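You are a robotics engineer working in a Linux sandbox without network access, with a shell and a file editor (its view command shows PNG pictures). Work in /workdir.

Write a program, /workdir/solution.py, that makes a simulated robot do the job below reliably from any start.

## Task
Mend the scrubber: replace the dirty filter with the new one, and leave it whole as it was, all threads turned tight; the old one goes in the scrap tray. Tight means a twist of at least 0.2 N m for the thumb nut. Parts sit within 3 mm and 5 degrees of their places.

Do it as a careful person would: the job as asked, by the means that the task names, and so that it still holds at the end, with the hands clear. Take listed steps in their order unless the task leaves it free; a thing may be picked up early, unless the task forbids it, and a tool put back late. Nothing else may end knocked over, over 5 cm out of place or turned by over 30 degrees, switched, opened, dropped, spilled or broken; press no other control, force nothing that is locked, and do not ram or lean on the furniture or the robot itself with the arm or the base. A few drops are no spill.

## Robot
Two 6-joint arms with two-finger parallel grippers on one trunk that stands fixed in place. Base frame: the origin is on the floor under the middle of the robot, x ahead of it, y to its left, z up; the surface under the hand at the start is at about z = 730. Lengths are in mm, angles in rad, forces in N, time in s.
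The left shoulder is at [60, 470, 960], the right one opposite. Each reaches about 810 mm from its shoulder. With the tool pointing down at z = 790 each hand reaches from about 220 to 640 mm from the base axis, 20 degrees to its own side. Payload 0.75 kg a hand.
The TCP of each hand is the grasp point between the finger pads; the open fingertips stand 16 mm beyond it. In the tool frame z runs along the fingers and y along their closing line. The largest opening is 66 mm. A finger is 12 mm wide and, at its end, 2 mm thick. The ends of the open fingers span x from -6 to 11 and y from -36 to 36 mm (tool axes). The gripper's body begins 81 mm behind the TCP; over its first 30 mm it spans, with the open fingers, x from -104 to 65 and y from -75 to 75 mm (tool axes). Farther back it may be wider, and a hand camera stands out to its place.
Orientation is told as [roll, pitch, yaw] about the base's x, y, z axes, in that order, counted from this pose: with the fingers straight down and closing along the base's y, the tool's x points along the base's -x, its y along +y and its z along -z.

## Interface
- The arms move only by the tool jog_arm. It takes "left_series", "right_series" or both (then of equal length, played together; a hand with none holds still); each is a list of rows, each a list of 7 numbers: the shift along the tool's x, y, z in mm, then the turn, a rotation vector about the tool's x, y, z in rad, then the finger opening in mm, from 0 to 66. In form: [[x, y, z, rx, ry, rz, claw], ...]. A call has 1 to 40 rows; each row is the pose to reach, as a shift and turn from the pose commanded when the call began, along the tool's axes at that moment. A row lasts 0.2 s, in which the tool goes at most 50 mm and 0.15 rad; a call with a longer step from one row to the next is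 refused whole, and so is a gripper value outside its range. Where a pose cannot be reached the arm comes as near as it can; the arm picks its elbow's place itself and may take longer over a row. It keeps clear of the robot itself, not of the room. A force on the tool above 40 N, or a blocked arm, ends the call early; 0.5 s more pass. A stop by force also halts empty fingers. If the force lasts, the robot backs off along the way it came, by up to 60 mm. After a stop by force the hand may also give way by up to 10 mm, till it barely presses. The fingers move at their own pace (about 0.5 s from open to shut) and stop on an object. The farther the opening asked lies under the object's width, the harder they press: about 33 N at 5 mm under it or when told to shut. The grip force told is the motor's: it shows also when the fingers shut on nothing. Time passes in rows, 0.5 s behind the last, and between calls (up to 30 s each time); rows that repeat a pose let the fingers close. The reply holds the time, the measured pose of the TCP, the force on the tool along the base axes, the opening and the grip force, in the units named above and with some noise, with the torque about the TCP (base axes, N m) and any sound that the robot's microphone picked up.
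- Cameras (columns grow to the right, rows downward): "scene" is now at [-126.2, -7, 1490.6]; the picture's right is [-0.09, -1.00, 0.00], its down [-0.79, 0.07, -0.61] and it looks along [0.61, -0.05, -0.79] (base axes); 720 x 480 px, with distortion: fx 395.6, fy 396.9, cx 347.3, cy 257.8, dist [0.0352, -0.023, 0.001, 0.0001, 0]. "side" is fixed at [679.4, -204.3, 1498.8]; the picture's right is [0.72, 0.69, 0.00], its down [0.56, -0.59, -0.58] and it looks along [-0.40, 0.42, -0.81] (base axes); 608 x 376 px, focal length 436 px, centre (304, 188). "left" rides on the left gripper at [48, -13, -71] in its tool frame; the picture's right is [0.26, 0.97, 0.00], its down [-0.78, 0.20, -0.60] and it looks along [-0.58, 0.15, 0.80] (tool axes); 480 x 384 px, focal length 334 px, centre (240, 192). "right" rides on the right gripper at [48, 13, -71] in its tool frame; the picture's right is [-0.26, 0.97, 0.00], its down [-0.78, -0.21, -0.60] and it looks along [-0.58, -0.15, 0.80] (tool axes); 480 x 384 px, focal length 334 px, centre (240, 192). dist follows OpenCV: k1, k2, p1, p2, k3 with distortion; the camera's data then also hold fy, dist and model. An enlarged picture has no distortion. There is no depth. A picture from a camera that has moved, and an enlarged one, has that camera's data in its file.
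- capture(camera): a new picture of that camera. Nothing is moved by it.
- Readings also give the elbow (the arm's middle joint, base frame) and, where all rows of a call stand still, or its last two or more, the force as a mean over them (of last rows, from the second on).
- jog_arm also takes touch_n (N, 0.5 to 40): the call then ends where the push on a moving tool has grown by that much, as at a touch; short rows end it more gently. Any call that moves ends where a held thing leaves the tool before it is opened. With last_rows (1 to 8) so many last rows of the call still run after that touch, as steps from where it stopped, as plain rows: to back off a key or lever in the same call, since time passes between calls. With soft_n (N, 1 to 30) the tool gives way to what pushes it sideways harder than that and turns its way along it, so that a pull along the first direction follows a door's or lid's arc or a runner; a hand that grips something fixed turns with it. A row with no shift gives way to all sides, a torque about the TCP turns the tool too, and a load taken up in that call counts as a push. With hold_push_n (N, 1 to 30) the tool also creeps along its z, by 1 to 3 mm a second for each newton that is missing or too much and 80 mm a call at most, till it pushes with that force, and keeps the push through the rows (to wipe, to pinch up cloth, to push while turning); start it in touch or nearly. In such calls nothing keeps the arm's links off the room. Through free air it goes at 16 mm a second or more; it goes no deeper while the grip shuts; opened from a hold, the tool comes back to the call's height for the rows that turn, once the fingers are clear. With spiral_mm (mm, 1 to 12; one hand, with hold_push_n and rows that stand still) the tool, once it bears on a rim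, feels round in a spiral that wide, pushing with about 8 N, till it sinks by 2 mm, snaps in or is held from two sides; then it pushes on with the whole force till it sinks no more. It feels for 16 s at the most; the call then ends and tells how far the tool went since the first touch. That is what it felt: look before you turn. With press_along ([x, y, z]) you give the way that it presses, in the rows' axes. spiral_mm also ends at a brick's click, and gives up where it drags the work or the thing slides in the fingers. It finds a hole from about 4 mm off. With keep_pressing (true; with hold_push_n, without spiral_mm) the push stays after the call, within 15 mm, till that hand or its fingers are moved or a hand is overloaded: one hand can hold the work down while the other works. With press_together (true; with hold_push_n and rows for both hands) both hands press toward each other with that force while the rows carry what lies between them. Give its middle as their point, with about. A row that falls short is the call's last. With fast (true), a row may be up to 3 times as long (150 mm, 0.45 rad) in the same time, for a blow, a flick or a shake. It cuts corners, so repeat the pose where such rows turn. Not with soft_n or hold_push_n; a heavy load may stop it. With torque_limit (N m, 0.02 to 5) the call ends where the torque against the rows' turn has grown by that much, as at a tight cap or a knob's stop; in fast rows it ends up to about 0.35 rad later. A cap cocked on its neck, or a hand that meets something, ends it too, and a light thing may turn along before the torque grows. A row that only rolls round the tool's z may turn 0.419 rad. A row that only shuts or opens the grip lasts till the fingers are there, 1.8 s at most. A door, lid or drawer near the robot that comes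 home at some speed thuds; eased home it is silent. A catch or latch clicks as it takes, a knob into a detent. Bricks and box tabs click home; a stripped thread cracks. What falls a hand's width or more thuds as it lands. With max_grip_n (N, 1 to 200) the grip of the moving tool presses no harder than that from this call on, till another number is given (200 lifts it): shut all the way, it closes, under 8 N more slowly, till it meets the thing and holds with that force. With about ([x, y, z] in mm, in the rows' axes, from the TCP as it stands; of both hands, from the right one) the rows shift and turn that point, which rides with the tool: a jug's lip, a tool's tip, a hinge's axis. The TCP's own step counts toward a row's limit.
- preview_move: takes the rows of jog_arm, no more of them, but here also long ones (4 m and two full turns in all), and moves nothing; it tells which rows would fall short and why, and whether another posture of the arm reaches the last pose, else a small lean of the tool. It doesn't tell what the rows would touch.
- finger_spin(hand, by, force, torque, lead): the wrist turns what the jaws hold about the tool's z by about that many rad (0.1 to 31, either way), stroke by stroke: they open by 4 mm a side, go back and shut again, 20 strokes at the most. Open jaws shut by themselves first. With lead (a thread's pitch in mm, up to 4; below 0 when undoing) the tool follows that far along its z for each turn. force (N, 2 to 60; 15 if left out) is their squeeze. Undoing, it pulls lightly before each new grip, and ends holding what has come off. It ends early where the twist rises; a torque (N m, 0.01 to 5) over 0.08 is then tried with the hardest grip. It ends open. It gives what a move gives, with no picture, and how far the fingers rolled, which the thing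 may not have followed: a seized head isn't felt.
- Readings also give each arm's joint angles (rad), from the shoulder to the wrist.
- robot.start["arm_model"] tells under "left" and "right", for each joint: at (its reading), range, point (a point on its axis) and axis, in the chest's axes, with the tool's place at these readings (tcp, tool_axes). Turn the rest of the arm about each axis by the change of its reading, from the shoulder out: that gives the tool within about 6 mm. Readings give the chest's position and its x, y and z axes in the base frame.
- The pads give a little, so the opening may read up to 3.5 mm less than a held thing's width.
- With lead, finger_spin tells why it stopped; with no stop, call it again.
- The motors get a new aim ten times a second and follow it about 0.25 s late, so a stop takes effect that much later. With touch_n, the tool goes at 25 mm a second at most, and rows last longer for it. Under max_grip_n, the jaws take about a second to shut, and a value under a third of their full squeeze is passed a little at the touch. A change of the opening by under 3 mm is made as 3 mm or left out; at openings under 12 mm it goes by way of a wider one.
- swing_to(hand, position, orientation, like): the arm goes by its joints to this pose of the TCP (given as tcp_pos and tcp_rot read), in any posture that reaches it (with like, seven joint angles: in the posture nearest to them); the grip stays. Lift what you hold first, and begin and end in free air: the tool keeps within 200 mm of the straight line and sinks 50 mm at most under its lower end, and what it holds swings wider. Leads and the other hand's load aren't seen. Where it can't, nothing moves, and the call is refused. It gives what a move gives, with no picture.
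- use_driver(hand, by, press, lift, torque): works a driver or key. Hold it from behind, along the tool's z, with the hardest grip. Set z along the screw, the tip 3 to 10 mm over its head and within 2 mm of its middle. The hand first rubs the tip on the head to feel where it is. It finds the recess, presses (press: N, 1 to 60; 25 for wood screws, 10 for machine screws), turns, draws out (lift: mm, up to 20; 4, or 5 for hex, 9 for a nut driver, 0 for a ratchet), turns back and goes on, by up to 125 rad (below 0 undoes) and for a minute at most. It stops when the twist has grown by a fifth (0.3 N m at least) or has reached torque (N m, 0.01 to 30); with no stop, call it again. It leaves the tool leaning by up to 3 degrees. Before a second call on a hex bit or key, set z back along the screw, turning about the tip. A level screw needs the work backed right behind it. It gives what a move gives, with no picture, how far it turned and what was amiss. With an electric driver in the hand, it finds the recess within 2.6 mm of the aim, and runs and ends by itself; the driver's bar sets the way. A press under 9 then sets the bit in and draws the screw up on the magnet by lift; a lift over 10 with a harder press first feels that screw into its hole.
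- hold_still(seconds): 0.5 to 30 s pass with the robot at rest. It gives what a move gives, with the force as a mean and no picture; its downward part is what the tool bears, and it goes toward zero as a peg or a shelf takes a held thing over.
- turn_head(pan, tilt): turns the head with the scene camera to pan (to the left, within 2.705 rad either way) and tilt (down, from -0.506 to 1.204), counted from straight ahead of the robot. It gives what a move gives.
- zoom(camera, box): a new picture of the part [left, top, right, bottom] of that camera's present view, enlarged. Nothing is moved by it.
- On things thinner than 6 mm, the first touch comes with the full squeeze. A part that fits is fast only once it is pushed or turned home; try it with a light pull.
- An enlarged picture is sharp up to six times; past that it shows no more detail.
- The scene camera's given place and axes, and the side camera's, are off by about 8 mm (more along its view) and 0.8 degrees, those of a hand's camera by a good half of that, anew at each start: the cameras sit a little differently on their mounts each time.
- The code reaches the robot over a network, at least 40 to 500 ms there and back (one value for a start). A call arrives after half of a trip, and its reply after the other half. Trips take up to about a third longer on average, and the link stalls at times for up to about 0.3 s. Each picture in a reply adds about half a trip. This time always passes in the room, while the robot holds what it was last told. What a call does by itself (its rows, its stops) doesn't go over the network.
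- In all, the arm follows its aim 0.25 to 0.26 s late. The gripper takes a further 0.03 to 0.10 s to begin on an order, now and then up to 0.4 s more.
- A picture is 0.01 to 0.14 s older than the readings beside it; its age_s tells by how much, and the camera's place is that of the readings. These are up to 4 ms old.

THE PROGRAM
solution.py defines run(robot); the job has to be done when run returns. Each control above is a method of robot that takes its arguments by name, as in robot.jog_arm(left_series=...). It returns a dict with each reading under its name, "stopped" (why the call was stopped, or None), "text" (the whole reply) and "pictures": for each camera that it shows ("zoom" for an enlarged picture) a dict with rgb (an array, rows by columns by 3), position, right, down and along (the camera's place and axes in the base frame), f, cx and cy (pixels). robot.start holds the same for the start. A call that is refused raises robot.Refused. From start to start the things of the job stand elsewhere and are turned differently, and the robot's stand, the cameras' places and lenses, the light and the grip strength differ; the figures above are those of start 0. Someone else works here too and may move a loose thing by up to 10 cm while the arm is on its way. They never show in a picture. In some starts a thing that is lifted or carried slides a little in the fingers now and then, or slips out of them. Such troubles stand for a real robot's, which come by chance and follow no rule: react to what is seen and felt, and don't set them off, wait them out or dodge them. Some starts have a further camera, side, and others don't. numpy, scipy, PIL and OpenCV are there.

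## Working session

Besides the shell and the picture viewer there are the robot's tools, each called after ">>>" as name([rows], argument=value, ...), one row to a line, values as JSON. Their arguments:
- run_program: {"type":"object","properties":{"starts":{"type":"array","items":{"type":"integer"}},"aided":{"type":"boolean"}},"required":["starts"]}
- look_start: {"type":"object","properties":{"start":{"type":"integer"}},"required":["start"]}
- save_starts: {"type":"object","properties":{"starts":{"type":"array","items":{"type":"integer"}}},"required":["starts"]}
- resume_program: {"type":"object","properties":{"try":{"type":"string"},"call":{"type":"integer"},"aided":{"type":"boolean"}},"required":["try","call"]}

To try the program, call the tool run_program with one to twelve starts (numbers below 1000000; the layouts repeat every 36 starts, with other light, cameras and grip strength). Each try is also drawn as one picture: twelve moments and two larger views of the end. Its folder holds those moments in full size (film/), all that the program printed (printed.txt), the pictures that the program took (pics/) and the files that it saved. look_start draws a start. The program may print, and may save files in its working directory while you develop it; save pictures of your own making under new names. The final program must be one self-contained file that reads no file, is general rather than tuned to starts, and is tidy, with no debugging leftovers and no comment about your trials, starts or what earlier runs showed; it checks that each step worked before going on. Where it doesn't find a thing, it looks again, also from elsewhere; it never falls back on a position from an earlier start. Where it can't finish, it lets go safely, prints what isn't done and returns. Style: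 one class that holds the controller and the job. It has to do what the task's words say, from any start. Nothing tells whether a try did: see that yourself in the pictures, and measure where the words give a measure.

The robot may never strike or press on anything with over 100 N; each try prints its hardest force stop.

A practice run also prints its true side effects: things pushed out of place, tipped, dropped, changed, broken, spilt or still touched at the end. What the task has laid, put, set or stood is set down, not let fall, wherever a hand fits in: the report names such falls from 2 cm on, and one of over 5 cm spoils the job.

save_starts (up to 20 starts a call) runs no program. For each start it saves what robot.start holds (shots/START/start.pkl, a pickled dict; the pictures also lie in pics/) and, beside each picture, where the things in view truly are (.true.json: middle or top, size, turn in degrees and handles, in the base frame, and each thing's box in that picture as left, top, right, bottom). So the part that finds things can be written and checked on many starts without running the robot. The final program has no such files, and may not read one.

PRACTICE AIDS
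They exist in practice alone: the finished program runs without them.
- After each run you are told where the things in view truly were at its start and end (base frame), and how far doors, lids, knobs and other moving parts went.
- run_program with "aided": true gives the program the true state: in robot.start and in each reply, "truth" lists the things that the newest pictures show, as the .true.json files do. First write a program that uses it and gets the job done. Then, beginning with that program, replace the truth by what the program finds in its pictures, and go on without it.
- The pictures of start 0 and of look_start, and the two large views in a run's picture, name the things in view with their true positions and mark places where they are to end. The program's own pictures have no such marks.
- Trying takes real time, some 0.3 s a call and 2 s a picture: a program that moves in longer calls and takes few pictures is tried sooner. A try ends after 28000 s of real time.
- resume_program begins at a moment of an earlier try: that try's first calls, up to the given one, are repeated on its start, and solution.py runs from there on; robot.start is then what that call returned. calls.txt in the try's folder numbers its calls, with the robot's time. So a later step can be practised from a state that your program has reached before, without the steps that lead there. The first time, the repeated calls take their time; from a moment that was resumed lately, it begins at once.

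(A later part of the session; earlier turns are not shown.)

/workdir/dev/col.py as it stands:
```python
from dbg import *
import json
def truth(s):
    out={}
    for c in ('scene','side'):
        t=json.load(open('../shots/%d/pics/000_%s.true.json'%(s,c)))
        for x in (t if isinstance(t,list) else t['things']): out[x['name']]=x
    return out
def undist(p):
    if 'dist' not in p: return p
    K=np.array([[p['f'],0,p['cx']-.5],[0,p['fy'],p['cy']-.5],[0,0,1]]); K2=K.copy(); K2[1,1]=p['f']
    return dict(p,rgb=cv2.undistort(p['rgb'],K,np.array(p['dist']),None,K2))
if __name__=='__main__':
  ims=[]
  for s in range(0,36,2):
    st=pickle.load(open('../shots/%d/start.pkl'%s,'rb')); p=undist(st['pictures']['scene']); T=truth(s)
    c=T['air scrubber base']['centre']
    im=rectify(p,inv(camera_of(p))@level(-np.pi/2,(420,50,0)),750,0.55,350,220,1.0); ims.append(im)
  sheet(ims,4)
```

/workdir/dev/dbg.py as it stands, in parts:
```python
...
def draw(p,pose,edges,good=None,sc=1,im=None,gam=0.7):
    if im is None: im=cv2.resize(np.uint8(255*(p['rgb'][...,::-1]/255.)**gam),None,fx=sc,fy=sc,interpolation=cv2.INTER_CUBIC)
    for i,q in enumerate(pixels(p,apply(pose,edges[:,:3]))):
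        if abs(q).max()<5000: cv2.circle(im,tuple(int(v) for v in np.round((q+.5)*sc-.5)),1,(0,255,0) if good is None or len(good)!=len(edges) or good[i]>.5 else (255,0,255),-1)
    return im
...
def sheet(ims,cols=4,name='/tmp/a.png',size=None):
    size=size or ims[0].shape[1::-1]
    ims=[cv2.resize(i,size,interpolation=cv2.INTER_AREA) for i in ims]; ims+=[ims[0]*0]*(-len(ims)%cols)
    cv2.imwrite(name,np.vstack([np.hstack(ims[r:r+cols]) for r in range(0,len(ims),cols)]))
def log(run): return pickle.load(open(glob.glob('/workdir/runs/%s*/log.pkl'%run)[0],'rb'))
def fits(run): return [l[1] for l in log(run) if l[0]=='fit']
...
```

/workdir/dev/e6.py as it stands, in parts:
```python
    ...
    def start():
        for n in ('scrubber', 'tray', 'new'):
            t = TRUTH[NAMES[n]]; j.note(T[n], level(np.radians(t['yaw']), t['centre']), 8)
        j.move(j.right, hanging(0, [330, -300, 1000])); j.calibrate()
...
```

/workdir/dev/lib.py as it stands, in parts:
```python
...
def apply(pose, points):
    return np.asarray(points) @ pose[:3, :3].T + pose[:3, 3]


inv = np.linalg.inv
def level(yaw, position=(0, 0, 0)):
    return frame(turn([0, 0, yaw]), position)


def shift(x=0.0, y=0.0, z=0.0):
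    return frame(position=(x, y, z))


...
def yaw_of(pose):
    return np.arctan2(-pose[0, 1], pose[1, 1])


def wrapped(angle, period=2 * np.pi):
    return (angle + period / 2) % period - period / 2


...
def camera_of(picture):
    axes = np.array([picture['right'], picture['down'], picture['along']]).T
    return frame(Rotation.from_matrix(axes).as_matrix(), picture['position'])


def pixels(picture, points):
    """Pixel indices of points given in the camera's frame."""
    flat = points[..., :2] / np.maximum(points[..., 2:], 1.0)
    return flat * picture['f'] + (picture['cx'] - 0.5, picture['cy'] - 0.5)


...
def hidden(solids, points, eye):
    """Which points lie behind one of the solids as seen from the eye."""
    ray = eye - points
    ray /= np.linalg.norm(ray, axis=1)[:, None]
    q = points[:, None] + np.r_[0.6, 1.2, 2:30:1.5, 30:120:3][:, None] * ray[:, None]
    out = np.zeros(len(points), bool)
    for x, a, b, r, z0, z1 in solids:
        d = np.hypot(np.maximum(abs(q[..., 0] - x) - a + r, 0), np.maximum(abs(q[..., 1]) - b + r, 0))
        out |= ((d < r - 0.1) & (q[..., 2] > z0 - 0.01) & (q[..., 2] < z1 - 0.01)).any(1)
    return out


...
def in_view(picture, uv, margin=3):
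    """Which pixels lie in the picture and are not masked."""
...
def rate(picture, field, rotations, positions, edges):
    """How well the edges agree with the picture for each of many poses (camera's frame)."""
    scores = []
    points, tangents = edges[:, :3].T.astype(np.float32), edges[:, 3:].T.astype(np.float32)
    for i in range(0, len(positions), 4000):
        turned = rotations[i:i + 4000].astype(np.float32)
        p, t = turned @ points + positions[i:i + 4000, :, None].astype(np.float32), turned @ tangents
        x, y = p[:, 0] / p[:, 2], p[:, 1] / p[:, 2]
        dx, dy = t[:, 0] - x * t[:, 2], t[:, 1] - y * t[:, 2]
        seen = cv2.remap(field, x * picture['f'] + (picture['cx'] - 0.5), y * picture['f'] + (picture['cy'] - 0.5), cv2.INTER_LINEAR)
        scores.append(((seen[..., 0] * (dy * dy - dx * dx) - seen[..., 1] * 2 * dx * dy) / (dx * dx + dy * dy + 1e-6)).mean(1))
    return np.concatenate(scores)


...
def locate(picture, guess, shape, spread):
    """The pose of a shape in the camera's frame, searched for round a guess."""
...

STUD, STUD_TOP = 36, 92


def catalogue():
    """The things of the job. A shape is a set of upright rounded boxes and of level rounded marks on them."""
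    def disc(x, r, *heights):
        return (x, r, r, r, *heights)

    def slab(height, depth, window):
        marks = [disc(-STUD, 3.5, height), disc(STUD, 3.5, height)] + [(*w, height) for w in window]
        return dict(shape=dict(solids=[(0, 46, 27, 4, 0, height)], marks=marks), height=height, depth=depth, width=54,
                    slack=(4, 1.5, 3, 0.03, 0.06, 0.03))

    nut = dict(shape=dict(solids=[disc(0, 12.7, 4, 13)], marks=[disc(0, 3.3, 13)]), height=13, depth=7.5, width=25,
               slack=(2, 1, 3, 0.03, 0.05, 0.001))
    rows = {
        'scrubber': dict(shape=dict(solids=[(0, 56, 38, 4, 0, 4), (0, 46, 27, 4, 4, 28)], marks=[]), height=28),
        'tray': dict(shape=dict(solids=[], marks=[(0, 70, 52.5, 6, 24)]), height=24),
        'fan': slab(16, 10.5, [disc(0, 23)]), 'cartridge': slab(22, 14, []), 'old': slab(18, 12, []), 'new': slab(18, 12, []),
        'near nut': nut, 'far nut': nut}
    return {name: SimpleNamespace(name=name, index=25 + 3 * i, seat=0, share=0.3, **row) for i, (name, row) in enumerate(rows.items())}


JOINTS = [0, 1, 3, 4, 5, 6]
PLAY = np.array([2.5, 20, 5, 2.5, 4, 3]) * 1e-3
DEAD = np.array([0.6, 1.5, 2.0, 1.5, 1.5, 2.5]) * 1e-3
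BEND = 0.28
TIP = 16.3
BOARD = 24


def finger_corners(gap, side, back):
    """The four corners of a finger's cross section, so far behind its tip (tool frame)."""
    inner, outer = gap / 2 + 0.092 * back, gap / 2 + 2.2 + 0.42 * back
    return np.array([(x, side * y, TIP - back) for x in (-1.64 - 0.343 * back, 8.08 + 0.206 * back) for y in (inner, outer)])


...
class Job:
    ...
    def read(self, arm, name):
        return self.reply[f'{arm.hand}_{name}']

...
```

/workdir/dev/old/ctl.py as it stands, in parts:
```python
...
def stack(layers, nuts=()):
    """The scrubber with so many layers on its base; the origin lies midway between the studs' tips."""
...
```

View /tmp/a.png

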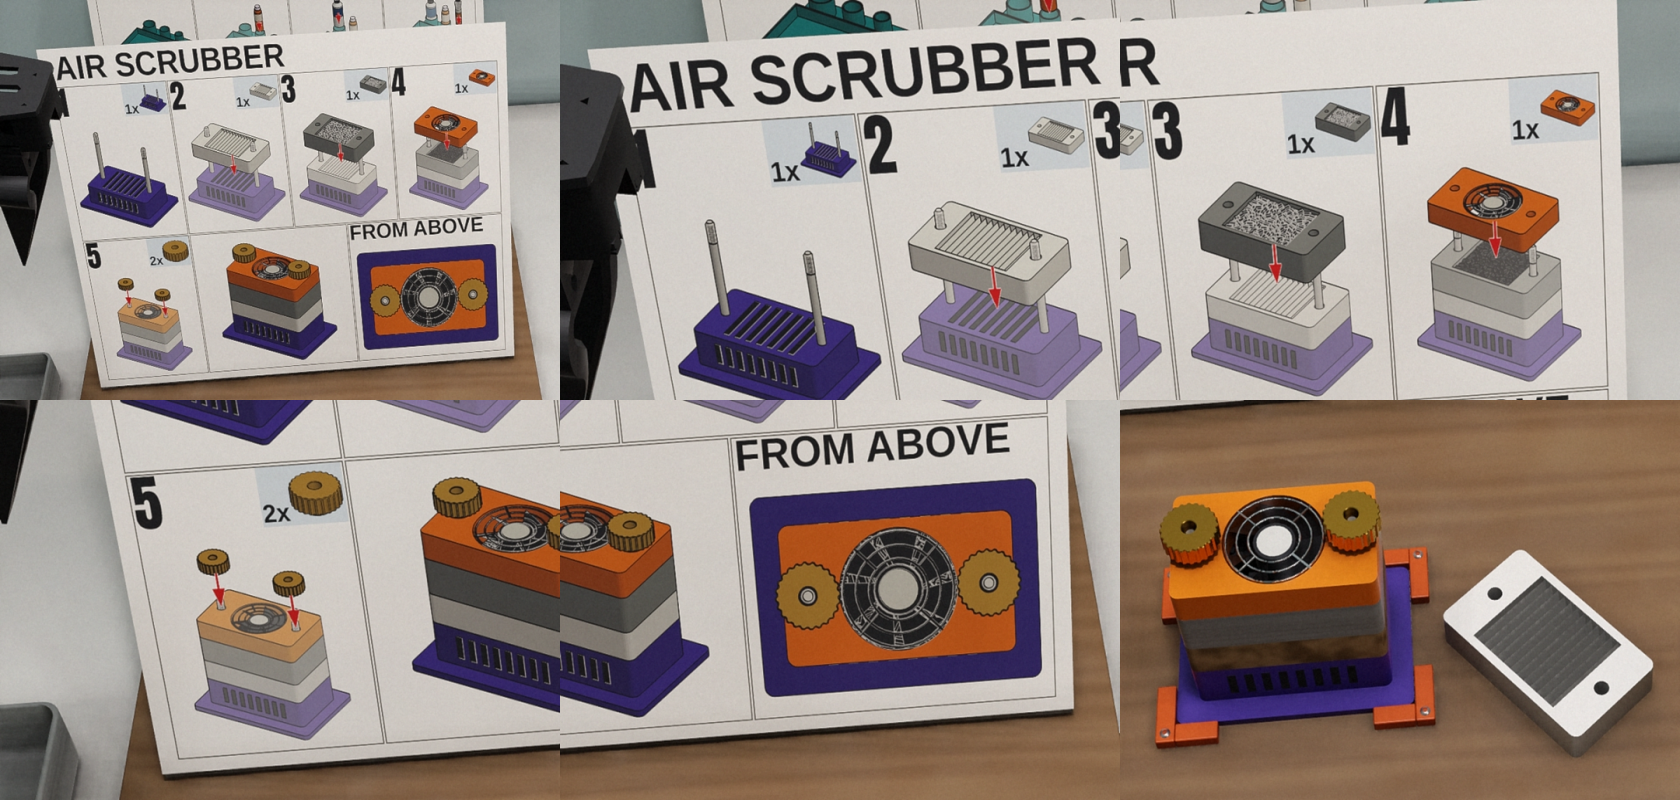

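```bash
cd /workdir/dev; mkdir -p v1; cp see.py cat.py ctl.py job.py devmain.py e6.py lib.py v1/; cat > c2.py <<'EOF'
from col import *
rows={}
for s in range(36):
    st=pickle.load(open('../shots/%d/start.pkl'%s,'rb')); T=truth(s)
    c=T['air scrubber base']['centre']; f=T['filter']
    print(s,c[:2],f['centre'][:2],f['yaw'],'L%.0f R%.0f'%(np.hypot(f['centre'][0]-60,f['centre'][1]-470),np.hypot(f['centre'][0]-60,f['centre'][1]+470)),'side' in st['pictures'],end=' | ' if s%2==0 else '\n')
L=log('011')
print([ (n,list(r.keys())) for n,a,r in L if n=='jog_arm'][0])
import json; print(open('../runs/003_start0/pics/002_zoom.json').read())
print(open('../runs/003_start0/calls.txt').read()[:1200])
EOF
python c2.py; ls ../runs/011_start0 ../runs/011_start0/film
```

```text
0 [380.0, 85.0] [361.0, -36.0] -140.0 L589 R528 True | 1 [430.0, 135.0] [461.0, -3.0] 141.0 L620 R616 True
2 [380.0, 85.0] [316.0, -25.0] -160.0 L557 R513 True | 3 [430.0, 35.0] [490.0, -89.0] 74.0 L705 R575 True
4 [430.0, 35.0] [334.0, -81.0] -158.0 L615 R476 True | 5 [430.0, 35.0] [348.0, -98.0] 135.0 L637 R470 True
6 [430.0, 35.0] [337.0, -69.0] 106.0 L606 R487 True | 7 [430.0, 35.0] [530.0, -10.0] 97.0 L672 R658 True
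8 [380.0, 35.0] [471.0, -112.0] 108.0 L712 R545 True | 9 [480.0, 85.0] [429.0, -98.0] -95.0 L677 R524 True
10 [430.0, 35.0] [491.0, -92.0] -132.0 L708 R573 True | 11 [430.0, 85.0] [380.0, -63.0] -105.0 L622 R518 True
12 [430.0, 35.0] [327.0, -21.0] -80.0 L559 R522 True | 13 [430.0, 85.0] [372.0, -93.0] 30.0 L644 R489 True
14 [430.0, 35.0] [392.0, -82.0] 4.0 L644 R511 True | 15 [430.0, 35.0] [381.0, -143.0] -178.0 L692 R458 True
16 [480.0, 85.0] [417.0, -63.0] 132.0 L642 R541 True | 17 [430.0, 85.0] [493.0, -94.0] -71.0 L711 R573 True
18 [380.0, 35.0] [453.0, -93.0] -17.0 L687 R545 True | 19 [430.0, 35.0] [482.0, -151.0] 82.0 L751 R529 True
20 [430.0, 35.0] [338.0, -129.0] -15.0 L660 R440 True | 21 [430.0, 35.0] [357.0, -87.0] 55.0 L631 R485 True
22 [430.0, 35.0] [330.0, -149.0] -87.0 L675 R419 True | 23 [380.0, 85.0] [348.0, -37.0] -50.0 L583 R520 True
24 [430.0, 85.0] [358.0, -60.0] 27.0 L608 R507 True | 25 [430.0, 35.0] [386.0, -133.0] -14.0 L685 R469 True
26 [430.0, 35.0] [462.0, -134.0] -111.0 L726 R524 True | 27 [430.0, 35.0] [361.0, -173.0] -10.0 L710 R423 True
28 [480.0, 85.0] [506.0, -44.0] 81.0 L681 R617 True | 29 [430.0, 35.0] [409.0, -79.0] -21.0 L651 R524 True
30 [480.0, 135.0] [380.0, -12.0] -79.0 L579 R559 True | 31 [380.0, 85.0] [428.0, -104.0] -41.0 L682 R519 True
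32 [430.0, 35.0] [337.0, -10.0] -110.0 L554 R537 True | 33 [430.0, 35.0] [326.0, -27.0] -36.0 L564 R517 True
34 [430.0, 35.0] [437.0, -159.0] 80.0 L733 R489 True | 35 [430.0, 35.0] [327.0, -145.0] -135.0 L670 R421 True
('jog_arm', ['stopped', 'text', 'time', 'left_tcp_pos', 'left_tcp_rot', 'left_wrist_force', 'left_moment', 'left_finger_gap', 'left_grasp_force', 'left_joint angles', 'left_elbow', 'right_tcp_pos', 'right_tcp_rot', 'right_wrist_force', 'right_moment', 'right_finger_gap', 'right_grasp_force', 'right_joint angles', 'right_elbow', "left joints allow a turn about the tool's z of", 'chest position', 'chest axes', 'head pan, tilt', 'truth'])
{"position": [-126.2, -7.0, 1490.6], "right": [-0.0858, -0.9963, 0.0], "down": [-0.7898, 0.068, -0.6096], "along": [0.6073, -0.0523, -0.7927], "f": 1240.5, "cx": 584.9, "cy": 522.0, "age_s": 0.082}
1 2.5 s jog_arm
2 2.9 s zoom
3 3.7 s zoom
4 4.4 s zoom
5 5.1 s zoom
6 5.8 s zoom
7 6.5 s zoom
8 7.2 s zoom
9 7.9 s capture
10 8.6 s zoom
11 9.3 s zoom
12 10.1 s preview_move
13 11.6 s hold_still

../runs/011_start0:
calls.txt
ck_10.pkl
ck_4.pkl
ck_5.pkl
ck_6.pkl
ck_7.pkl
ck_8.pkl
ck_9.pkl
film
film.png
log.pkl
pics
printed.txt
solution.py

../runs/011_start0/film:
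00_0s.png
01_28s.png
02_76s.png
03_105s.png
04_139s.png
05_180s.png
06_254s.png
07_316s.png
08_389s.png
09_484s.png
10_669s.png
11_744s.png
```

```bash
cd /workdir/dev; cat > c3.py <<'EOF'
from col import *
def tone(rgb):
    l=np.log(np.asarray(rgb,float)+12); return np.stack([l.mean(-1),l[...,0]-l[...,1],l[...,1]-l[...,2]],-1)
out={k:[] for k in ('wood','fan','tray','new','nut','cart','old','table')}
for cam in ('scene','side'):
  out={k:[] for k in out}
  for s in range(36):
    st=pickle.load(open('../shots/%d/start.pkl'%s,'rb')); p=undist(st['pictures'][cam]); T=truth(s)
    E=inv(camera_of(p)); c=T['air scrubber base']['centre']; S=level(-np.pi/2,(c[0],c[1],739))
    def samp(pose,z,pts):
        uv=pixels(p,apply(E@pose,np.c_[pts,np.full(len(pts),z)])).astype(np.float32)
        return tone(cv2.remap(np.ascontiguousarray(p['rgb']),uv[None],None,cv2.INTER_LINEAR)[0])
    g=lambda a,b,n=30: np.stack(np.meshgrid(np.linspace(-a,a,n),np.linspace(-b,b,n)),-1).reshape(-1,2)
    w=np.median(samp(S@shift(y=-20),0,g(220,130)),0); out['wood'].append(w)
    t=samp(S,84,g(60,45)); out['fan'].append(np.median(t[np.argsort(-(t[:,0]+t[:,2]))[:120]],0)-w)
    out['tray'].append(np.median(samp(S@shift(-165,20),10,g(30,45)),0)-w)
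    f=T['filter']; t=samp(level(np.radians(f['yaw']),f['centre']),9,g(60,45)); out['new'].append(np.median(t[np.argsort(-t[:,0])[:100]],0)-w)
  for k,v in out.items():
    if v: v=np.array(v); print(cam,k,np.median(v,0),v.min(0),v.max(0))
EOF
python c3.py; python - <<'EOF'
import sys; sys.path.insert(0,'/workdir/dev')
from dbg import *
ims=[cv2.imread('/workdir/runs/011_start0/film/'+n) for n in ('07_316s.png','08_389s.png','09_484s.png','10_669s.png')]
print(ims[0].shape); sheet(ims,2)
EOF
```

```text
scene wood [4.61 0.25 0.26] [4.44 0.21 0.19] [4.81 0.36 0.38]
scene fan [0.04 0.25 0.76] [-0.03  0.14  0.6 ] [0.17 0.32 0.81]
scene tray [-0.28  1.   -0.17] [-0.49  0.94 -0.19] [-0.19  1.06 -0.15]
scene new [ 0.8  -0.24 -0.24] [ 0.63 -0.28 -0.31] [ 0.95 -0.21 -0.21]
side wood [4.57 0.26 0.25] [4.1  0.17 0.04] [5.01 0.37 0.4 ]
side fan [0.27 0.2  0.55] [ 0.03 -0.01  0.36] [0.75 0.27 0.8 ]
side tray [-0.28  0.96 -0.15] [-0.58  0.22 -0.21] [0.05 1.17 0.4 ]
side new [ 0.86 -0.24 -0.25] [ 0.58 -0.29 -0.34] [ 1.34 -0.17 -0.03]
(400, 640, 3)
```

View /tmp/a.png

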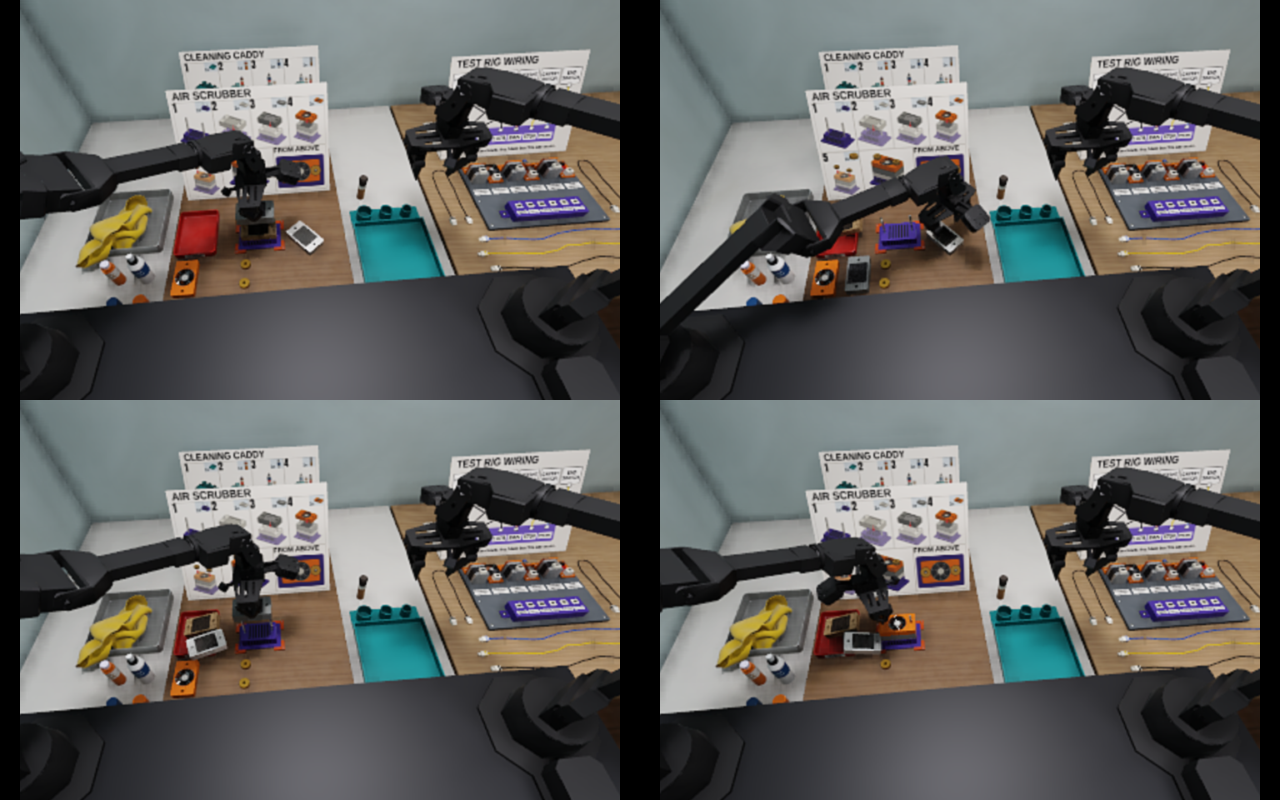

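```bash
cd /workdir/dev; python - <<'EOF'
from dbg import *
def tone(rgb):
    l=np.log(np.asarray(rgb,float)+12); return np.stack([l.mean(-1),l[...,0]-l[...,1],l[...,1]-l[...,2]],-1)
a=cv2.imread('/workdir/runs/011_start0/film/08_389s.png')[...,::-1]; b=cv2.imread('/workdir/runs/011_start0/film/09_484s.png')[...,::-1]
w=tone(np.median(b[260:285,265:330].reshape(-1,3),0)); print('wood',w)
for n,im,x,y in (('cart',a,212,287),('cart',a,222,260),('cartwin',a,217,273),('nut',b,242,264),('nut',b,247,283),('nut',a,242,283),('old',b,190,224),('old',b,214,224),('oldwin',b,202,223),('fan',b,177,292)):
    print(n,im[y,x],tone(im[y,x])-w)
cv2.imwrite('/tmp/a.png',np.hstack([cv2.resize(i[200:310,150:330,::-1],None,fx=4,fy=4,interpolation=cv2.INTER_CUBIC) for i in (a,b)]))
EOF
```

```text
wood [4.79 0.22 0.22]
cart [81 84 84] [-0.23 -0.25 -0.22]
cart [138 140 141] [ 0.23 -0.24 -0.23]
cartwin [18 18 19] [-1.38 -0.22 -0.26]
nut [138 102  29] [-0.3   0.05  0.8 ]
nut [159 125  40] [-0.12 -0.    0.75]
nut [121  92  28] [-0.38  0.02  0.73]
old [156 130  92] [ 0.12 -0.06  0.09]
old [122  97  69] [-0.13 -0.02  0.07]
oldwin [37 31 27] [-1.02 -0.09 -0.13]
fan [203 113  28] [-0.16  0.32  0.92]
```

View /tmp/a.png

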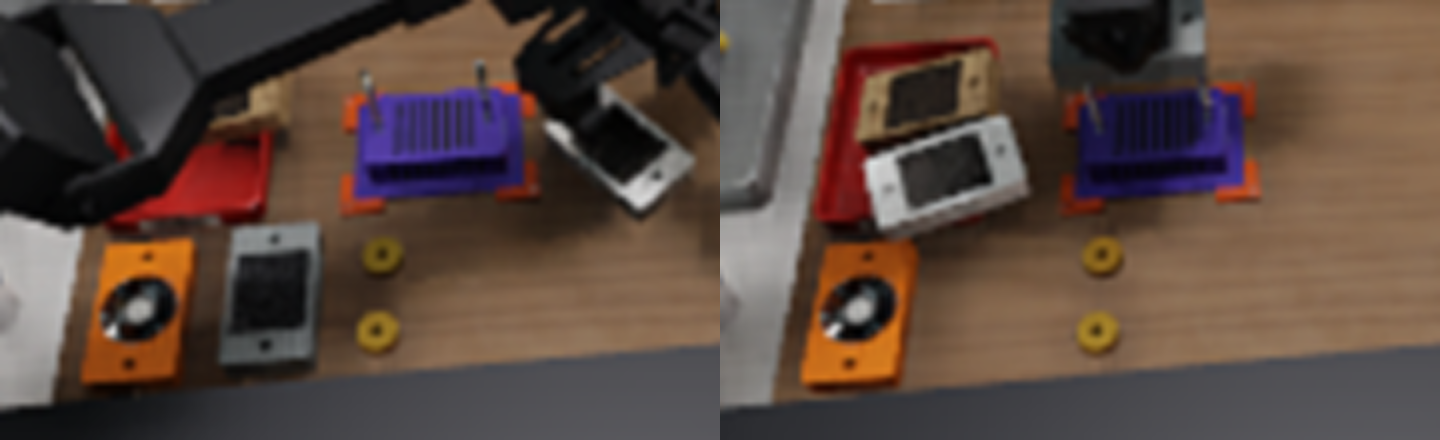

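```bash
cd /workdir/dev; python - <<'EOF'
s=open('see.py').read()
s+='''

def beyond(points, x, a, b, r):
    """How far points lie outside a rounded rectangle, seen from above (below zero inside)."""
    u, v = abs(points[..., 0] - x) - a + r, abs(points[..., 1]) - b + r
    return np.hypot(np.maximum(u, 0), np.maximum(v, 0)) + np.minimum(np.maximum(u, v), 0) - r


def grid(a, b, step):
    """Level points round the origin, out to the half sides a and b."""
    x, y = np.meshgrid(np.arange(-(a // step), a // step + 1) * step, np.arange(-(b // step), b // step + 1) * step)
    return np.dstack([x, y, 0 * x])


def likeness(tones, tone, slack):
    return np.exp(-0.5 * np.square((tones - tone) / slack).sum(-1))


def coloured_spots(picture, plane, half_sides, thing, count=4):
    """Poses on a plane (camera's frame) where the picture has the colour and the pattern of the thing's top, with scores."""
    points = grid(*half_sides, 2.0)
    uv = pixels(picture, apply(plane @ shift(z=thing.height), points)).astype(np.float32)
    soft = cv2.GaussianBlur(picture['rgb'], (0, 0), 0.6 * picture['f'] / np.linalg.norm(plane[:3, 3]))
    logs, seen = np.log(cv2.remap(soft, uv, None, cv2.INTER_LINEAR) + 12.0), in_view(picture, uv)
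    tones, wood = np.dstack([logs.mean(2), logs[..., 0] - logs[..., 1], logs[..., 1] - logs[..., 2]]), np.array(WOOD)
    for _ in range(3):
        weight = likeness(tones, wood, (0.4, 0.1, 0.1)) * seen + 1e-12
        wood = (tones * weight[..., None]).sum((0, 1)) / weight.sum()
    like = (likeness(tones - wood, thing.tone, (0.4, 0.17, 0.22)) * seen).astype(np.float32)

    def mean_over(patch):
        return cv2.filter2D(like, -1, patch / max(patch.sum(), 1), borderType=cv2.BORDER_CONSTANT)

    yaws, scores = np.arange(1 if thing.round else 18) * np.pi / 18, []
    for yaw in yaws:
        near = apply(level(-yaw), grid(thing.face[1] * 1.4 + 10, thing.face[1] * 1.4 + 10, 2.0))
        face, window = beyond(near, *thing.face), beyond(near, *thing.window)
        scores.append(mean_over((face < -1) & (window > 1)) * (1 - mean_over(window < -2))
                      * (1 - 0.7 * mean_over((face > 2) & (face < 10))))
    best, turns, spots = np.max(scores, 0), np.argmax(scores, 0), []
    for _ in range(count):
        at = np.unravel_index(best.argmax(), best.shape)
        spots.append((best[at], plane @ level(yaws[turns[at]], points[at])))
        best[np.linalg.norm(points - points[at], axis=2) < thing.width] = 0
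    return spots
'''
s=s.replace('''        d = np.hypot(np.maximum(abs(q[..., 0] - x) - a + r, 0), np.maximum(abs(q[..., 1]) - b + r, 0))
        out |= ((d < r - 0.1) & (q[..., 2] > z0 - 0.01) & (q[..., 2] < z1 - 0.01)).any(1)''','''        out |= ((beyond(q, x, a, b, r) < -0.1) & (q[..., 2] > z0 - 0.01) & (q[..., 2] < z1 - 0.01)).any(1)''')
open('see.py','w').write(s)
open('cat.py','w').write('''

STUD, STUD_TOP = 36, 92
WOOD = (4.6, 0.25, 0.26)


def disc(r, x=0):
    return x, r, r, r


def catalogue():
    """The things of the job, each with its origin in the middle of its underside.

    An outline (x, a, b, r) is a rounded rectangle. A shape has solids (an outline between two heights) and marks (an
    outline at one height). A tone is a brightness and two tints, as logarithms and counted from the board's wood.
    """
    def thing(name, face, window, height, tone, solids, marks, share=0.5, depth=0):
        return SimpleNamespace(name=name, face=face, window=window, height=height, tone=tone, share=share, depth=depth,
                               shape=dict(solids=solids, marks=marks), width=2 * face[2], round=face[1] == face[2],
                               pose=None, lost=True, stud=None, rise=0.0)

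    def slab(name, window, height, depth, tone):
        marks = [(*mark, height) for mark in (window, disc(3.5, -STUD), disc(3.5, STUD))]
        return thing(name, block, window, height, tone, [(*block, 0, height)], marks, depth=depth)

    def nut(name):
        return thing(name, disc(12.7), disc(2), 13, (-0.25, 0.03, 0.76), [(*disc(12.7), 4, 13)], [(*disc(3.3), 13)], 0.3, 7.5)

    block, pane, rim, orange = (0, 46, 27, 4), (0, 27, 23, 0.5), (0, 70, 52.5, 6), (0.04, 0.25, 0.76)
    slots = [(x, 2, 21, 0.5, 28) for x in range(-24, 25, 8)]
    return (thing('scrubber', block, disc(23), 84, orange, [(0, 56, 38, 4, 0, 4), (*block, 4, 28)], slots, 0.45),
            thing('scrap tray', rim, disc(1), 24, (-0.28, 1.0, -0.17), [(*rim, 0, 24)], [], 0.4),
            slab('dirty filter', pane, 18, 12, (0, -0.04, 0.08)), slab('new filter', pane, 18, 12, (0.8, -0.24, -0.24)),
            slab('cartridge', pane, 22, 14, (0, -0.24, -0.23)), slab('fan', disc(23), 16, 10.5, orange),
            nut('left nut'), nut('right nut'))
''')
EOF
cat see.py cat.py > lib.py
cat > t2.py <<'EOF'
from col import *
import time
S,TR,OLD,NEW,CART,FAN,N1,N2=catalogue()
def full():
    solids=list(S.shape['solids']); z=28
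    for l in (OLD,CART,FAN): solids+=[(*s[:4],s[4]+z,s[5]+z) for s in l.shape['solids']]; z+=l.height
    solids+=[(*disc(12.7,x),88,97) for x in(-36,36)]
    return dict(solids=solids,marks=[(*disc(23),84)]+[(*disc(3.3,x),97) for x in (-36,36)])
import sys
for s in range(0,36,int(sys.argv[2])):
    st=pickle.load(open('../shots/%d/start.pkl'%s,'rb')); p=undist(st['pictures'][sys.argv[1]]); T=truth(s)
    p=dict(p,rgb=cv2.resize(p['rgb'],None,fx=2,fy=2,interpolation=cv2.INTER_CUBIC),f=p['f']*2,cx=p['cx']*2,cy=p['cy']*2)
    E=camera_of(p); out=''; t0=time.time()
    for th,n,shape in ((S,'air scrubber base',full()),(TR,'scrap tray',TR.shape),(NEW,'filter',NEW.shape)):
        c=np.array(T[n]['centre'][:2])
        out+=' | '+th.name[:5]
        for sc,pose in coloured_spots(p,inv(E)@shift(430,60,739),(250,400),th,2):
            f=locate(p,pose,shape,(4,4,2,.01,.01,.08)); w=E@f.pose
            out+=' (%.2f %.2f %4.0f %4.0f %3.0f)'%(sc,f.share,*(w[:2,3]-c),wrapped(np.degrees(yaw_of(w))-T[n]['yaw']+90*(th is TR),180))
    print(s,out,'%.1f'%(time.time()-t0))
EOF
python t2.py scene 1
```

```text
0  | scrub (0.45 0.60    4   -1   0) (0.21 0.19    4   61  -0) | scrap (0.65 0.55   -3    0   1) (0.15 0.20 -107   -7   1) | new f (0.73 0.65    5   -1   0) (0.62 0.22  228 -125  45) 2.0
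1  | scrub (0.43 0.63   -7   -6   0) (0.19 0.27   -6  -40   2) | scrap (0.67 0.56  -10   -3   1) (0.16 0.24 -109   -5   0) | new f (0.85 0.75   -4   -6   1) (0.57 0.25  129 -114 -51) 1.9
2  | scrub (0.45 0.66    6   -8  -0) (0.21 0.27    7   36  -2) | scrap (0.70 0.57    6   -7   0) (0.16 0.23 -102   -9   0) | new f (0.82 0.67    6   -7   0) (0.54 0.31  270  -28 -19) 1.9
3  | scrub (0.42 0.66  -14    2   0) (0.19 0.26  -14   62  -2) | scrap (0.66 0.57  -16    3   1) (0.14 0.09 -118  -14  16) | new f (0.77 0.65  -16    2  -1) (0.56 0.28  -27  -73  15) 2.0
4  | scrub (0.42 0.63   13    9   0) (0.19 0.30  184 -105   1) | scrap (0.68 0.53   10   10   1) (0.15 0.23  -93   11   0) | new f (0.85 0.73   11    9  -0) (0.46 0.14  320 -164  64) 1.9
5  | scrub (0.43 0.60    3    5  -0) (0.19 0.16    5  -59  -2) | scrap (0.61 0.60    1    7   0) (0.13 0.09 -102   -7  15) | new f (0.78 0.62    3    3  -0) (0.53 0.28  270   -7  36) 2.0
6  | scrub (0.40 0.66   -4   -6  -0) (0.19 0.25   -5   50   0) | scrap (0.66 0.64   -2   -5   1) (0.15 0.08 -109  -18  11) | new f (0.77 0.71   -5   -5   0) (0.54 0.19  303  463   8) 1.9
7  | scrub (0.43 0.62  -23  -10  -0) (0.19 0.27  -26   44   2) | scrap (0.64 0.44  -27  -12   1) (0.13 0.07 -128  -29  14) | new f (0.65 0.51  -28  -11  -0) (0.51 0.31   68 -110  83) 1.9
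8  | scrub (0.47 0.62  -10    3  -0) (0.20 0.22   -8   62   0) | scrap (0.68 0.47  -12    2   1) (0.15 0.30 -118   12   0) | new f (0.84 0.67  -10    4  -0) (0.57 0.25  195  278 -23) 1.8
9  | scrub (0.42 0.63   -8    7   1) (0.19 0.16   -6  -63  -5) | scrap (0.70 0.52   -7   10   1) (0.16 0.16 -107   10  -1) | new f (0.78 0.59   -1    5   2) (0.44 0.17  162   30 -83) 1.9
10  | scrub (0.43 0.61   -0    6  -0) (0.21 0.28  160 -123 -23) | scrap (0.68 0.62   -1    7   0) (0.16 0.19 -105   10  -4) | new f (0.79 0.66   -3    7  -1) (0.53 0.17  -30  -68  41) 1.9
11  | scrub (0.40 0.58    7    5   0) (0.19 0.28  184  -83  86) | scrap (0.69 0.58    9   10   1) (0.16 0.17  -99   13  -4) | new f (0.71 0.61    6    4   0) (0.50 0.34  258   15 -78) 1.9
12  | scrub (0.42 0.68   -6    5  -0) (0.19 0.22   -6   67   0) | scrap (0.69 0.68   -6    7   1) (0.17 0.15 -107    8  -2) | new f (0.86 0.74   -6    5  -1) (0.61 0.29  298 -192  -9) 1.9
13  | scrub (0.41 0.64    9  -14  -1) (0.18 0.24   10   48  -1) | scrap (0.69 0.47    8  -12   0) (0.16 0.24  -92  -10  -1) | new f (0.77 0.66    8  -14  -1) (0.55 0.45  264   16 -32) 1.9
14  | scrub (0.47 0.61   -9   -6  -1) (0.21 0.21   -7   55   1) | scrap (0.69 0.56   -6   -4  -0) (0.15 0.13 -109   -2  -3) | new f (0.81 0.73  -10   -6  -1) (0.60 0.14  260 -219  74) 1.8
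15  | scrub (0.42 0.67   -7  -14  -1) (0.21 0.35  168 -131  -1) | scrap (0.59 0.62   -8  -14   0) (0.13 0.08 -110  -32  15) | new f (0.81 0.74   -9  -13  -1) (0.52 0.38  241   27  -1) 1.8
16  | scrub (0.42 0.57    2   -2  -1) (0.18 0.24    6   38  -2) | scrap (0.69 0.56    8    1  -0) (0.17 0.21  -91    4  -4) | new f (0.89 0.62    0   -3  -1) (0.56 0.27   47  -59  -3) 1.8
17  | scrub (0.46 0.58   10    1   0) (0.21 0.22   10   45  -2) | scrap (0.71 0.55    7    2   1) (0.17 0.19  -93    2  -2) | new f (0.73 0.53   10    1   1) (0.52 0.17   57   33  81) 1.9
18  | scrub (0.47 0.60   -7   -4   0) (0.21 0.22   -6   56   1) | scrap (0.56 0.61   -7   -2   0) (0.11 0.09 -112  -19  13) | new f (0.78 0.76   -4   -6   0) (0.53 0.13  210 -183 -85) 1.8
19  | scrub (0.46 0.59    2    4  -0) (0.20 0.22    1   60  -1) | scrap (0.52 0.54   -1    5   0) (0.09 0.04 -103  -33  33) | new f (0.69 0.58   -1    5  -0) (0.60 0.21   54   22 -82) 1.9
20  | scrub (0.43 0.59   -9    8  -1) (0.19 0.25   -9   63  -2) | scrap (0.61 0.61   -8    9   1) (0.15 0.06 -112  -14  18) | new f (0.78 0.66  -10    8  -0) (0.44 0.43  280    5  16) 1.8
21  | scrub (0.40 0.63   13  -17  -1) (0.18 0.23   16   46   2) | scrap (0.68 0.58   14  -14   1) (0.15 0.17  -85  -11  -3) | new f (0.75 0.67   15  -18   0) (0.52 0.21  227 -120  -6) 1.9
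22  | scrub (0.41 0.62    4   -8   0) (0.18 0.24    3   48  -1) | scrap (0.66 0.46   -5   -7   1) (0.15 0.26 -100   -5  -0) | new f (0.68 0.65    4   -6   0) (0.54 0.37  298   33  86) 1.7
23  | scrub (0.45 0.61    2   -7  -1) (0.20 0.22    2   53  -2) | scrap (0.70 0.54   -2   -7  -0) (0.16 0.32 -106   -4  -1) | new f (0.84 0.73    0   -6  -1) (0.65 0.25  278 -139 -44) 1.7
24  | scrub (0.41 0.63  -14   -4   1) (0.18 0.23  -15  -49   1) | scrap (0.66 0.45  -20   -5   0) (0.14 0.24 -124   -3   0) | new f (0.73 0.60  -13   -4   0) (0.65 0.19  274 -133  64) 1.7
25  | scrub (0.41 0.62  -13   -4   0) (0.19 0.19  -16  -67  -0) | scrap (0.60 0.36  -16   -4   3) (0.12 0.11 -115  -24  15) | new f (0.80 0.70  -15   -2  -0) (0.51 0.29  218   75  18) 1.8
26  | scrub (0.46 0.59    6   -9   0) (0.21 0.22    7   52   0) | scrap (0.69 0.58    6   -7   1) (0.16 0.18  -97   -6  -2) | new f (0.77 0.60    7  -10   0) (0.54 0.29  172   17 -65) 1.8
27  | scrub (0.41 0.57   10    2  -0) (0.21 0.35  185 -113   1) | scrap (0.63 0.51   10    4  -0) (0.16 0.11  -89  -10   9) | new f (0.78 0.73   10    2  -0) (0.51 0.31  289  369 -71) 1.8
28  | scrub (0.41 0.60   11    0  -0) (0.19 0.24   12   59   0) | scrap (0.68 0.55   13    5   1) (0.16 0.18  -95    6  -3) | new f (0.80 0.54   11   -1  -1) (0.67 0.28    3  -73   2) 1.8
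29  | scrub (0.41 0.61    5   -8   0) (0.19 0.20    8   53  -4) | scrap (0.68 0.62    6   -6   0) (0.16 0.20  -96   -3  -3) | new f (0.81 0.59    7   -8  -0) (0.47 0.18  244  477 -46) 1.8
30  | scrub (0.40 0.53   10   15   0) (0.18 0.17    9  -50   1) | scrap (0.62 0.63    7   17   0) (0.14 0.29  -94   17  -0) | new f (0.76 0.51    9   15  -1) (0.43 0.14   28  -40  19) 1.7
31  | scrub (0.44 0.64   -3    6   0) (0.21 0.24  168 -122 -23) | scrap (0.56 0.50  -11    7   0) (0.13 0.35 -114    6   0) | new f (0.77 0.72   -6    8   1) (0.49 0.36  138   99  42) 1.9
32  | scrub (0.42 0.68   -8    1  -0) (0.19 0.25   -7   61  -2) | scrap (0.68 0.52   -7    2   0) (0.14 0.05 -111  -25  22) | new f (0.84 0.63   -7    1  -0) (0.56 0.18  317 -252  23) 1.9
33  | scrub (0.43 0.60   -4   14   1) (0.19 0.20   -9   73   2) | scrap (0.68 0.42  -13   12   1) (0.15 0.24 -111   14   0) | new f (0.80 0.58   -6   15   0) (0.52 0.15  282 -236 -52) 1.9
34  | scrub (0.44 0.63   -3  -13  -1) (0.20 0.21    0  -73  -1) | scrap (0.67 0.50   -1  -11   0) (0.15 0.08 -103  -27  15) | new f (0.70 0.58   -2  -15  -0) (0.52 0.45  196   28 -80) 1.8
35  | scrub (0.42 0.64   16   -0  -1) (0.19 0.22   20   60   1) | scrap (0.62 0.58   19    4   1) (0.14 0.09  -83  -10  15) | new f (0.71 0.51   17   -1  -1) (0.48 0.21  277  -72  32) 1.9
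```

```bash
cd /workdir/dev; cat > t3.py <<'EOF'
from col import *
S,TR,OLD,NEW,CART,FAN,N1,N2=catalogue()
ims=[]
for s,cam in ((22,'scene'),(31,'scene'),(0,'side'),(22,'side')):
    st=pickle.load(open('../shots/%d/start.pkl'%s,'rb')); p=undist(st['pictures'][cam]); T=truth(s)
    E=camera_of(p); c=T['scrap tray']['centre']
    u=pixels(p,apply(inv(E),c)).astype(int); k=6
    x0,y0=max(u[0]-60,0),max(u[1]-50,0)
    p=dict(p,rgb=cv2.resize(p['rgb'][y0:y0+100,x0:x0+120],None,fx=k,fy=k,interpolation=cv2.INTER_CUBIC),f=p['f']*k,cx=(p['cx']-x0)*k,cy=(p['cy']-y0)*k)
    f=locate(p,inv(E)@shift(c[0],c[1],739),TR.shape,(10,10,2,.01,.01,.08))
    ims.append(draw(p,f.pose,f.edges,f.good,0.8,gam=1))
F=fits('011')
for i,f in enumerate(F):
    if not f['shape']['solids']:
        p=f['pic']; g=locate(p,f['guess']@level(np.pi/2),TR.shape,(10,10,4,.02,.02,.08)); print(g.share); ims.append(draw(p,g.pose,g.edges,g.good,1.25))
sheet(ims,3)
EOF
python t3.py
```

```text
Traceback (most recent call last):
  File "/workdir/dev/t3.py", line 10, in <module>
    f=locate(p,inv(E)@shift(c[0],c[1],739),TR.shape,(10,10,2,.01,.01,.08))
  File "/workdir/dev/lib.py", line 210, in locate
    starts = [guess] + anneal(picture, guess, outline(shape, inv(guess)[:3, 3]), spread)
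                       ~~~~~~^^^^^^^^^^^^^^^^^^^^^^^^^^^^^^^^^^^^^^^^^^^^^^^^^^^^^^^^^^^
  File "/workdir/dev/lib.py", line 195, in anneal
    score = rate(picture, edge_field(picture, jitter), rotations, positions, edges)
  File "/workdir/dev/lib.py", line 180, in rate
    seen = cv2.remap(field, x * picture['f'] + (picture['cx'] - 0.5), y * picture['f'] + (picture['cy'] - 0.5), cv2.INTER_LINEAR)
cv2.error: OpenCV(4.12.0) /io/opencv/modules/imgproc/src/imgwarp.cpp:1821: error: (-215:Assertion failed) ((map1.type() == CV_32FC2 || map1.type() == CV_16SC2) && map2.empty()) || (map1.type() == CV_32FC1 && map2.type() == CV_32FC1) in function 'remap'
```

View /tmp/a.png

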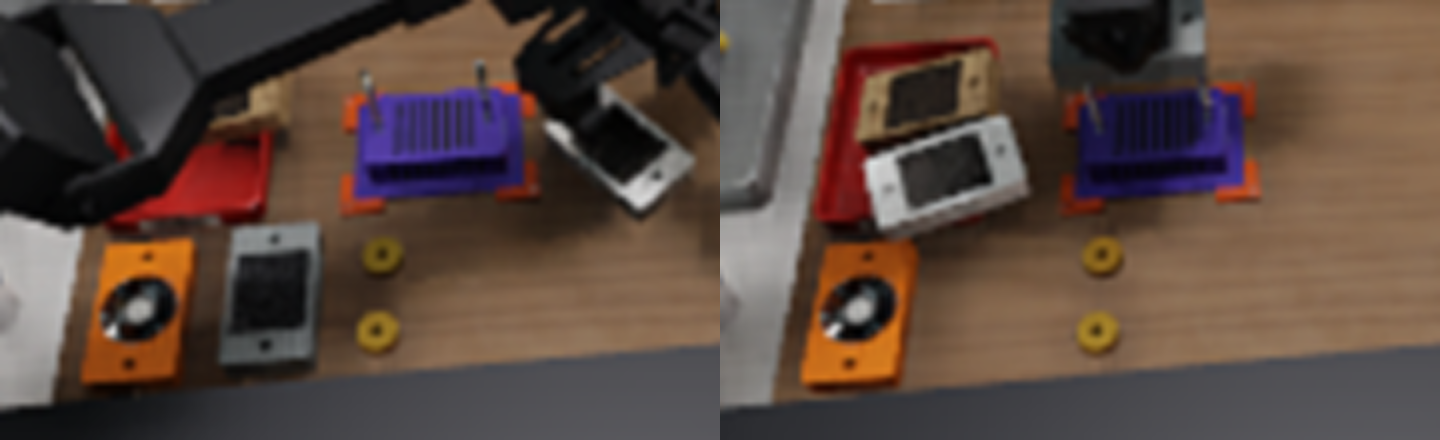

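```bash
cd /workdir/dev; python - <<'EOF'
s=open('see.py').read()
s=s.replace("""        seen = cv2.remap(field, x * picture['f'] + (picture['cx'] - 0.5), y * picture['f'] + (picture['cy'] - 0.5), cv2.INTER_LINEAR)
""","""        seen = cv2.remap(field, x * f + (cx - 0.5), y * f + (cy - 0.5), cv2.INTER_LINEAR)
""").replace("""    scores = []
    points, tangents""","""    scores, (f, cx, cy) = [], (float(picture[key]) for key in ('f', 'cx', 'cy'))
    points, tangents""")
s=s.replace("""        scores.append(mean_over((face < -1) & (window > 1)) * (1 - mean_over(window < -2))
                      * (1 - 0.7 * mean_over((face > 2) & (face < 10))))""","""        ends = [mean_over((face < -1) & (window > 1) & (side * near[..., 0] >= 0)) for side in (-1, 1)]
        scores.append(np.minimum(*ends) * (1 - mean_over(window < -2)) * (1 - 0.7 * mean_over((face > 2) & (face < 10))))""")
open('see.py','w').write(s)
EOF
cat see.py cat.py > lib.py; python t3.py; python t2.py scene 4
```

```text
0.7632670154040953
0  | scrub (0.45 0.60    4   -1   0) (0.09 0.18   55  304 -84) | scrap (0.63 0.56   -4    0   1) (0.04 0.30 -124  -16 -90) | new f (0.68 0.65    5   -1   0) (0.58 0.22  228 -125  45) 2.2
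4  | scrub (0.41 0.63   13    9   0) (0.19 0.30  184 -105   1) | scrap (0.65 0.49    9    9   1) (0.04 0.29  109   -5 -90) | new f (0.82 0.73   11    9  -0) (0.45 0.13  318 -183  63) 2.2
8  | scrub (0.47 0.62  -10    3  -0) (0.15 0.35  166  -81  89) | scrap (0.65 0.47  -14    2   1) (0.04 0.28   94   -6  90) | new f (0.83 0.67  -10    4  -0) (0.55 0.25  195  278 -23) 2.1
12  | scrub (0.41 0.68   -6    5  -0) (0.16 0.18  126 -116  -1) | scrap (0.67 0.68   -7    7   1) (0.04 0.27   94   26 -90) | new f (0.78 0.74   -6    5  -1) (0.55 0.28  299 -192 -10) 2.1
16  | scrub (0.41 0.57    2   -2  -1) (0.16 0.29  154 -101  89) | scrap (0.67 0.55    6    1  -0) (0.04 0.29  107  -14  89) | new f (0.89 0.62    0   -3  -1) (0.52 0.23   44  -60  -8) 2.1
20  | scrub (0.43 0.59   -9    8  -1) (0.14 0.29  143  -98  -5) | scrap (0.59 0.60   -9    9   1) (0.03 0.22   92  -20  89) | new f (0.71 0.66  -10    8  -0) (0.43 0.19  316 -154 -89) 2.0
24  | scrub (0.40 0.63  -14   -4   1) (0.11 0.25  136 -117  -2) | scrap (0.64 0.44  -31   -5   0) (0.03 0.16   86  -47  80) | new f (0.72 0.60  -13   -4   0) (0.64 0.19  274 -133  64) 2.1
28  | scrub (0.41 0.60   11    1  -0) (0.12 0.32  164  -84 -90) | scrap (0.66 0.54   11    4   1) (0.04 0.32  112   -9 -90) | new f (0.79 0.54   11   -1  -1) (0.66 0.27    3  -73   1) 2.0
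32  | scrub (0.41 0.68   -8    1  -0) (0.15 0.28  145  -86  90) | scrap (0.66 0.50   -8    2   0) (0.03 0.12 -128  -35 -87) | new f (0.84 0.63   -7    1  -0) (0.55 0.17  317 -251  23) 2.0
```

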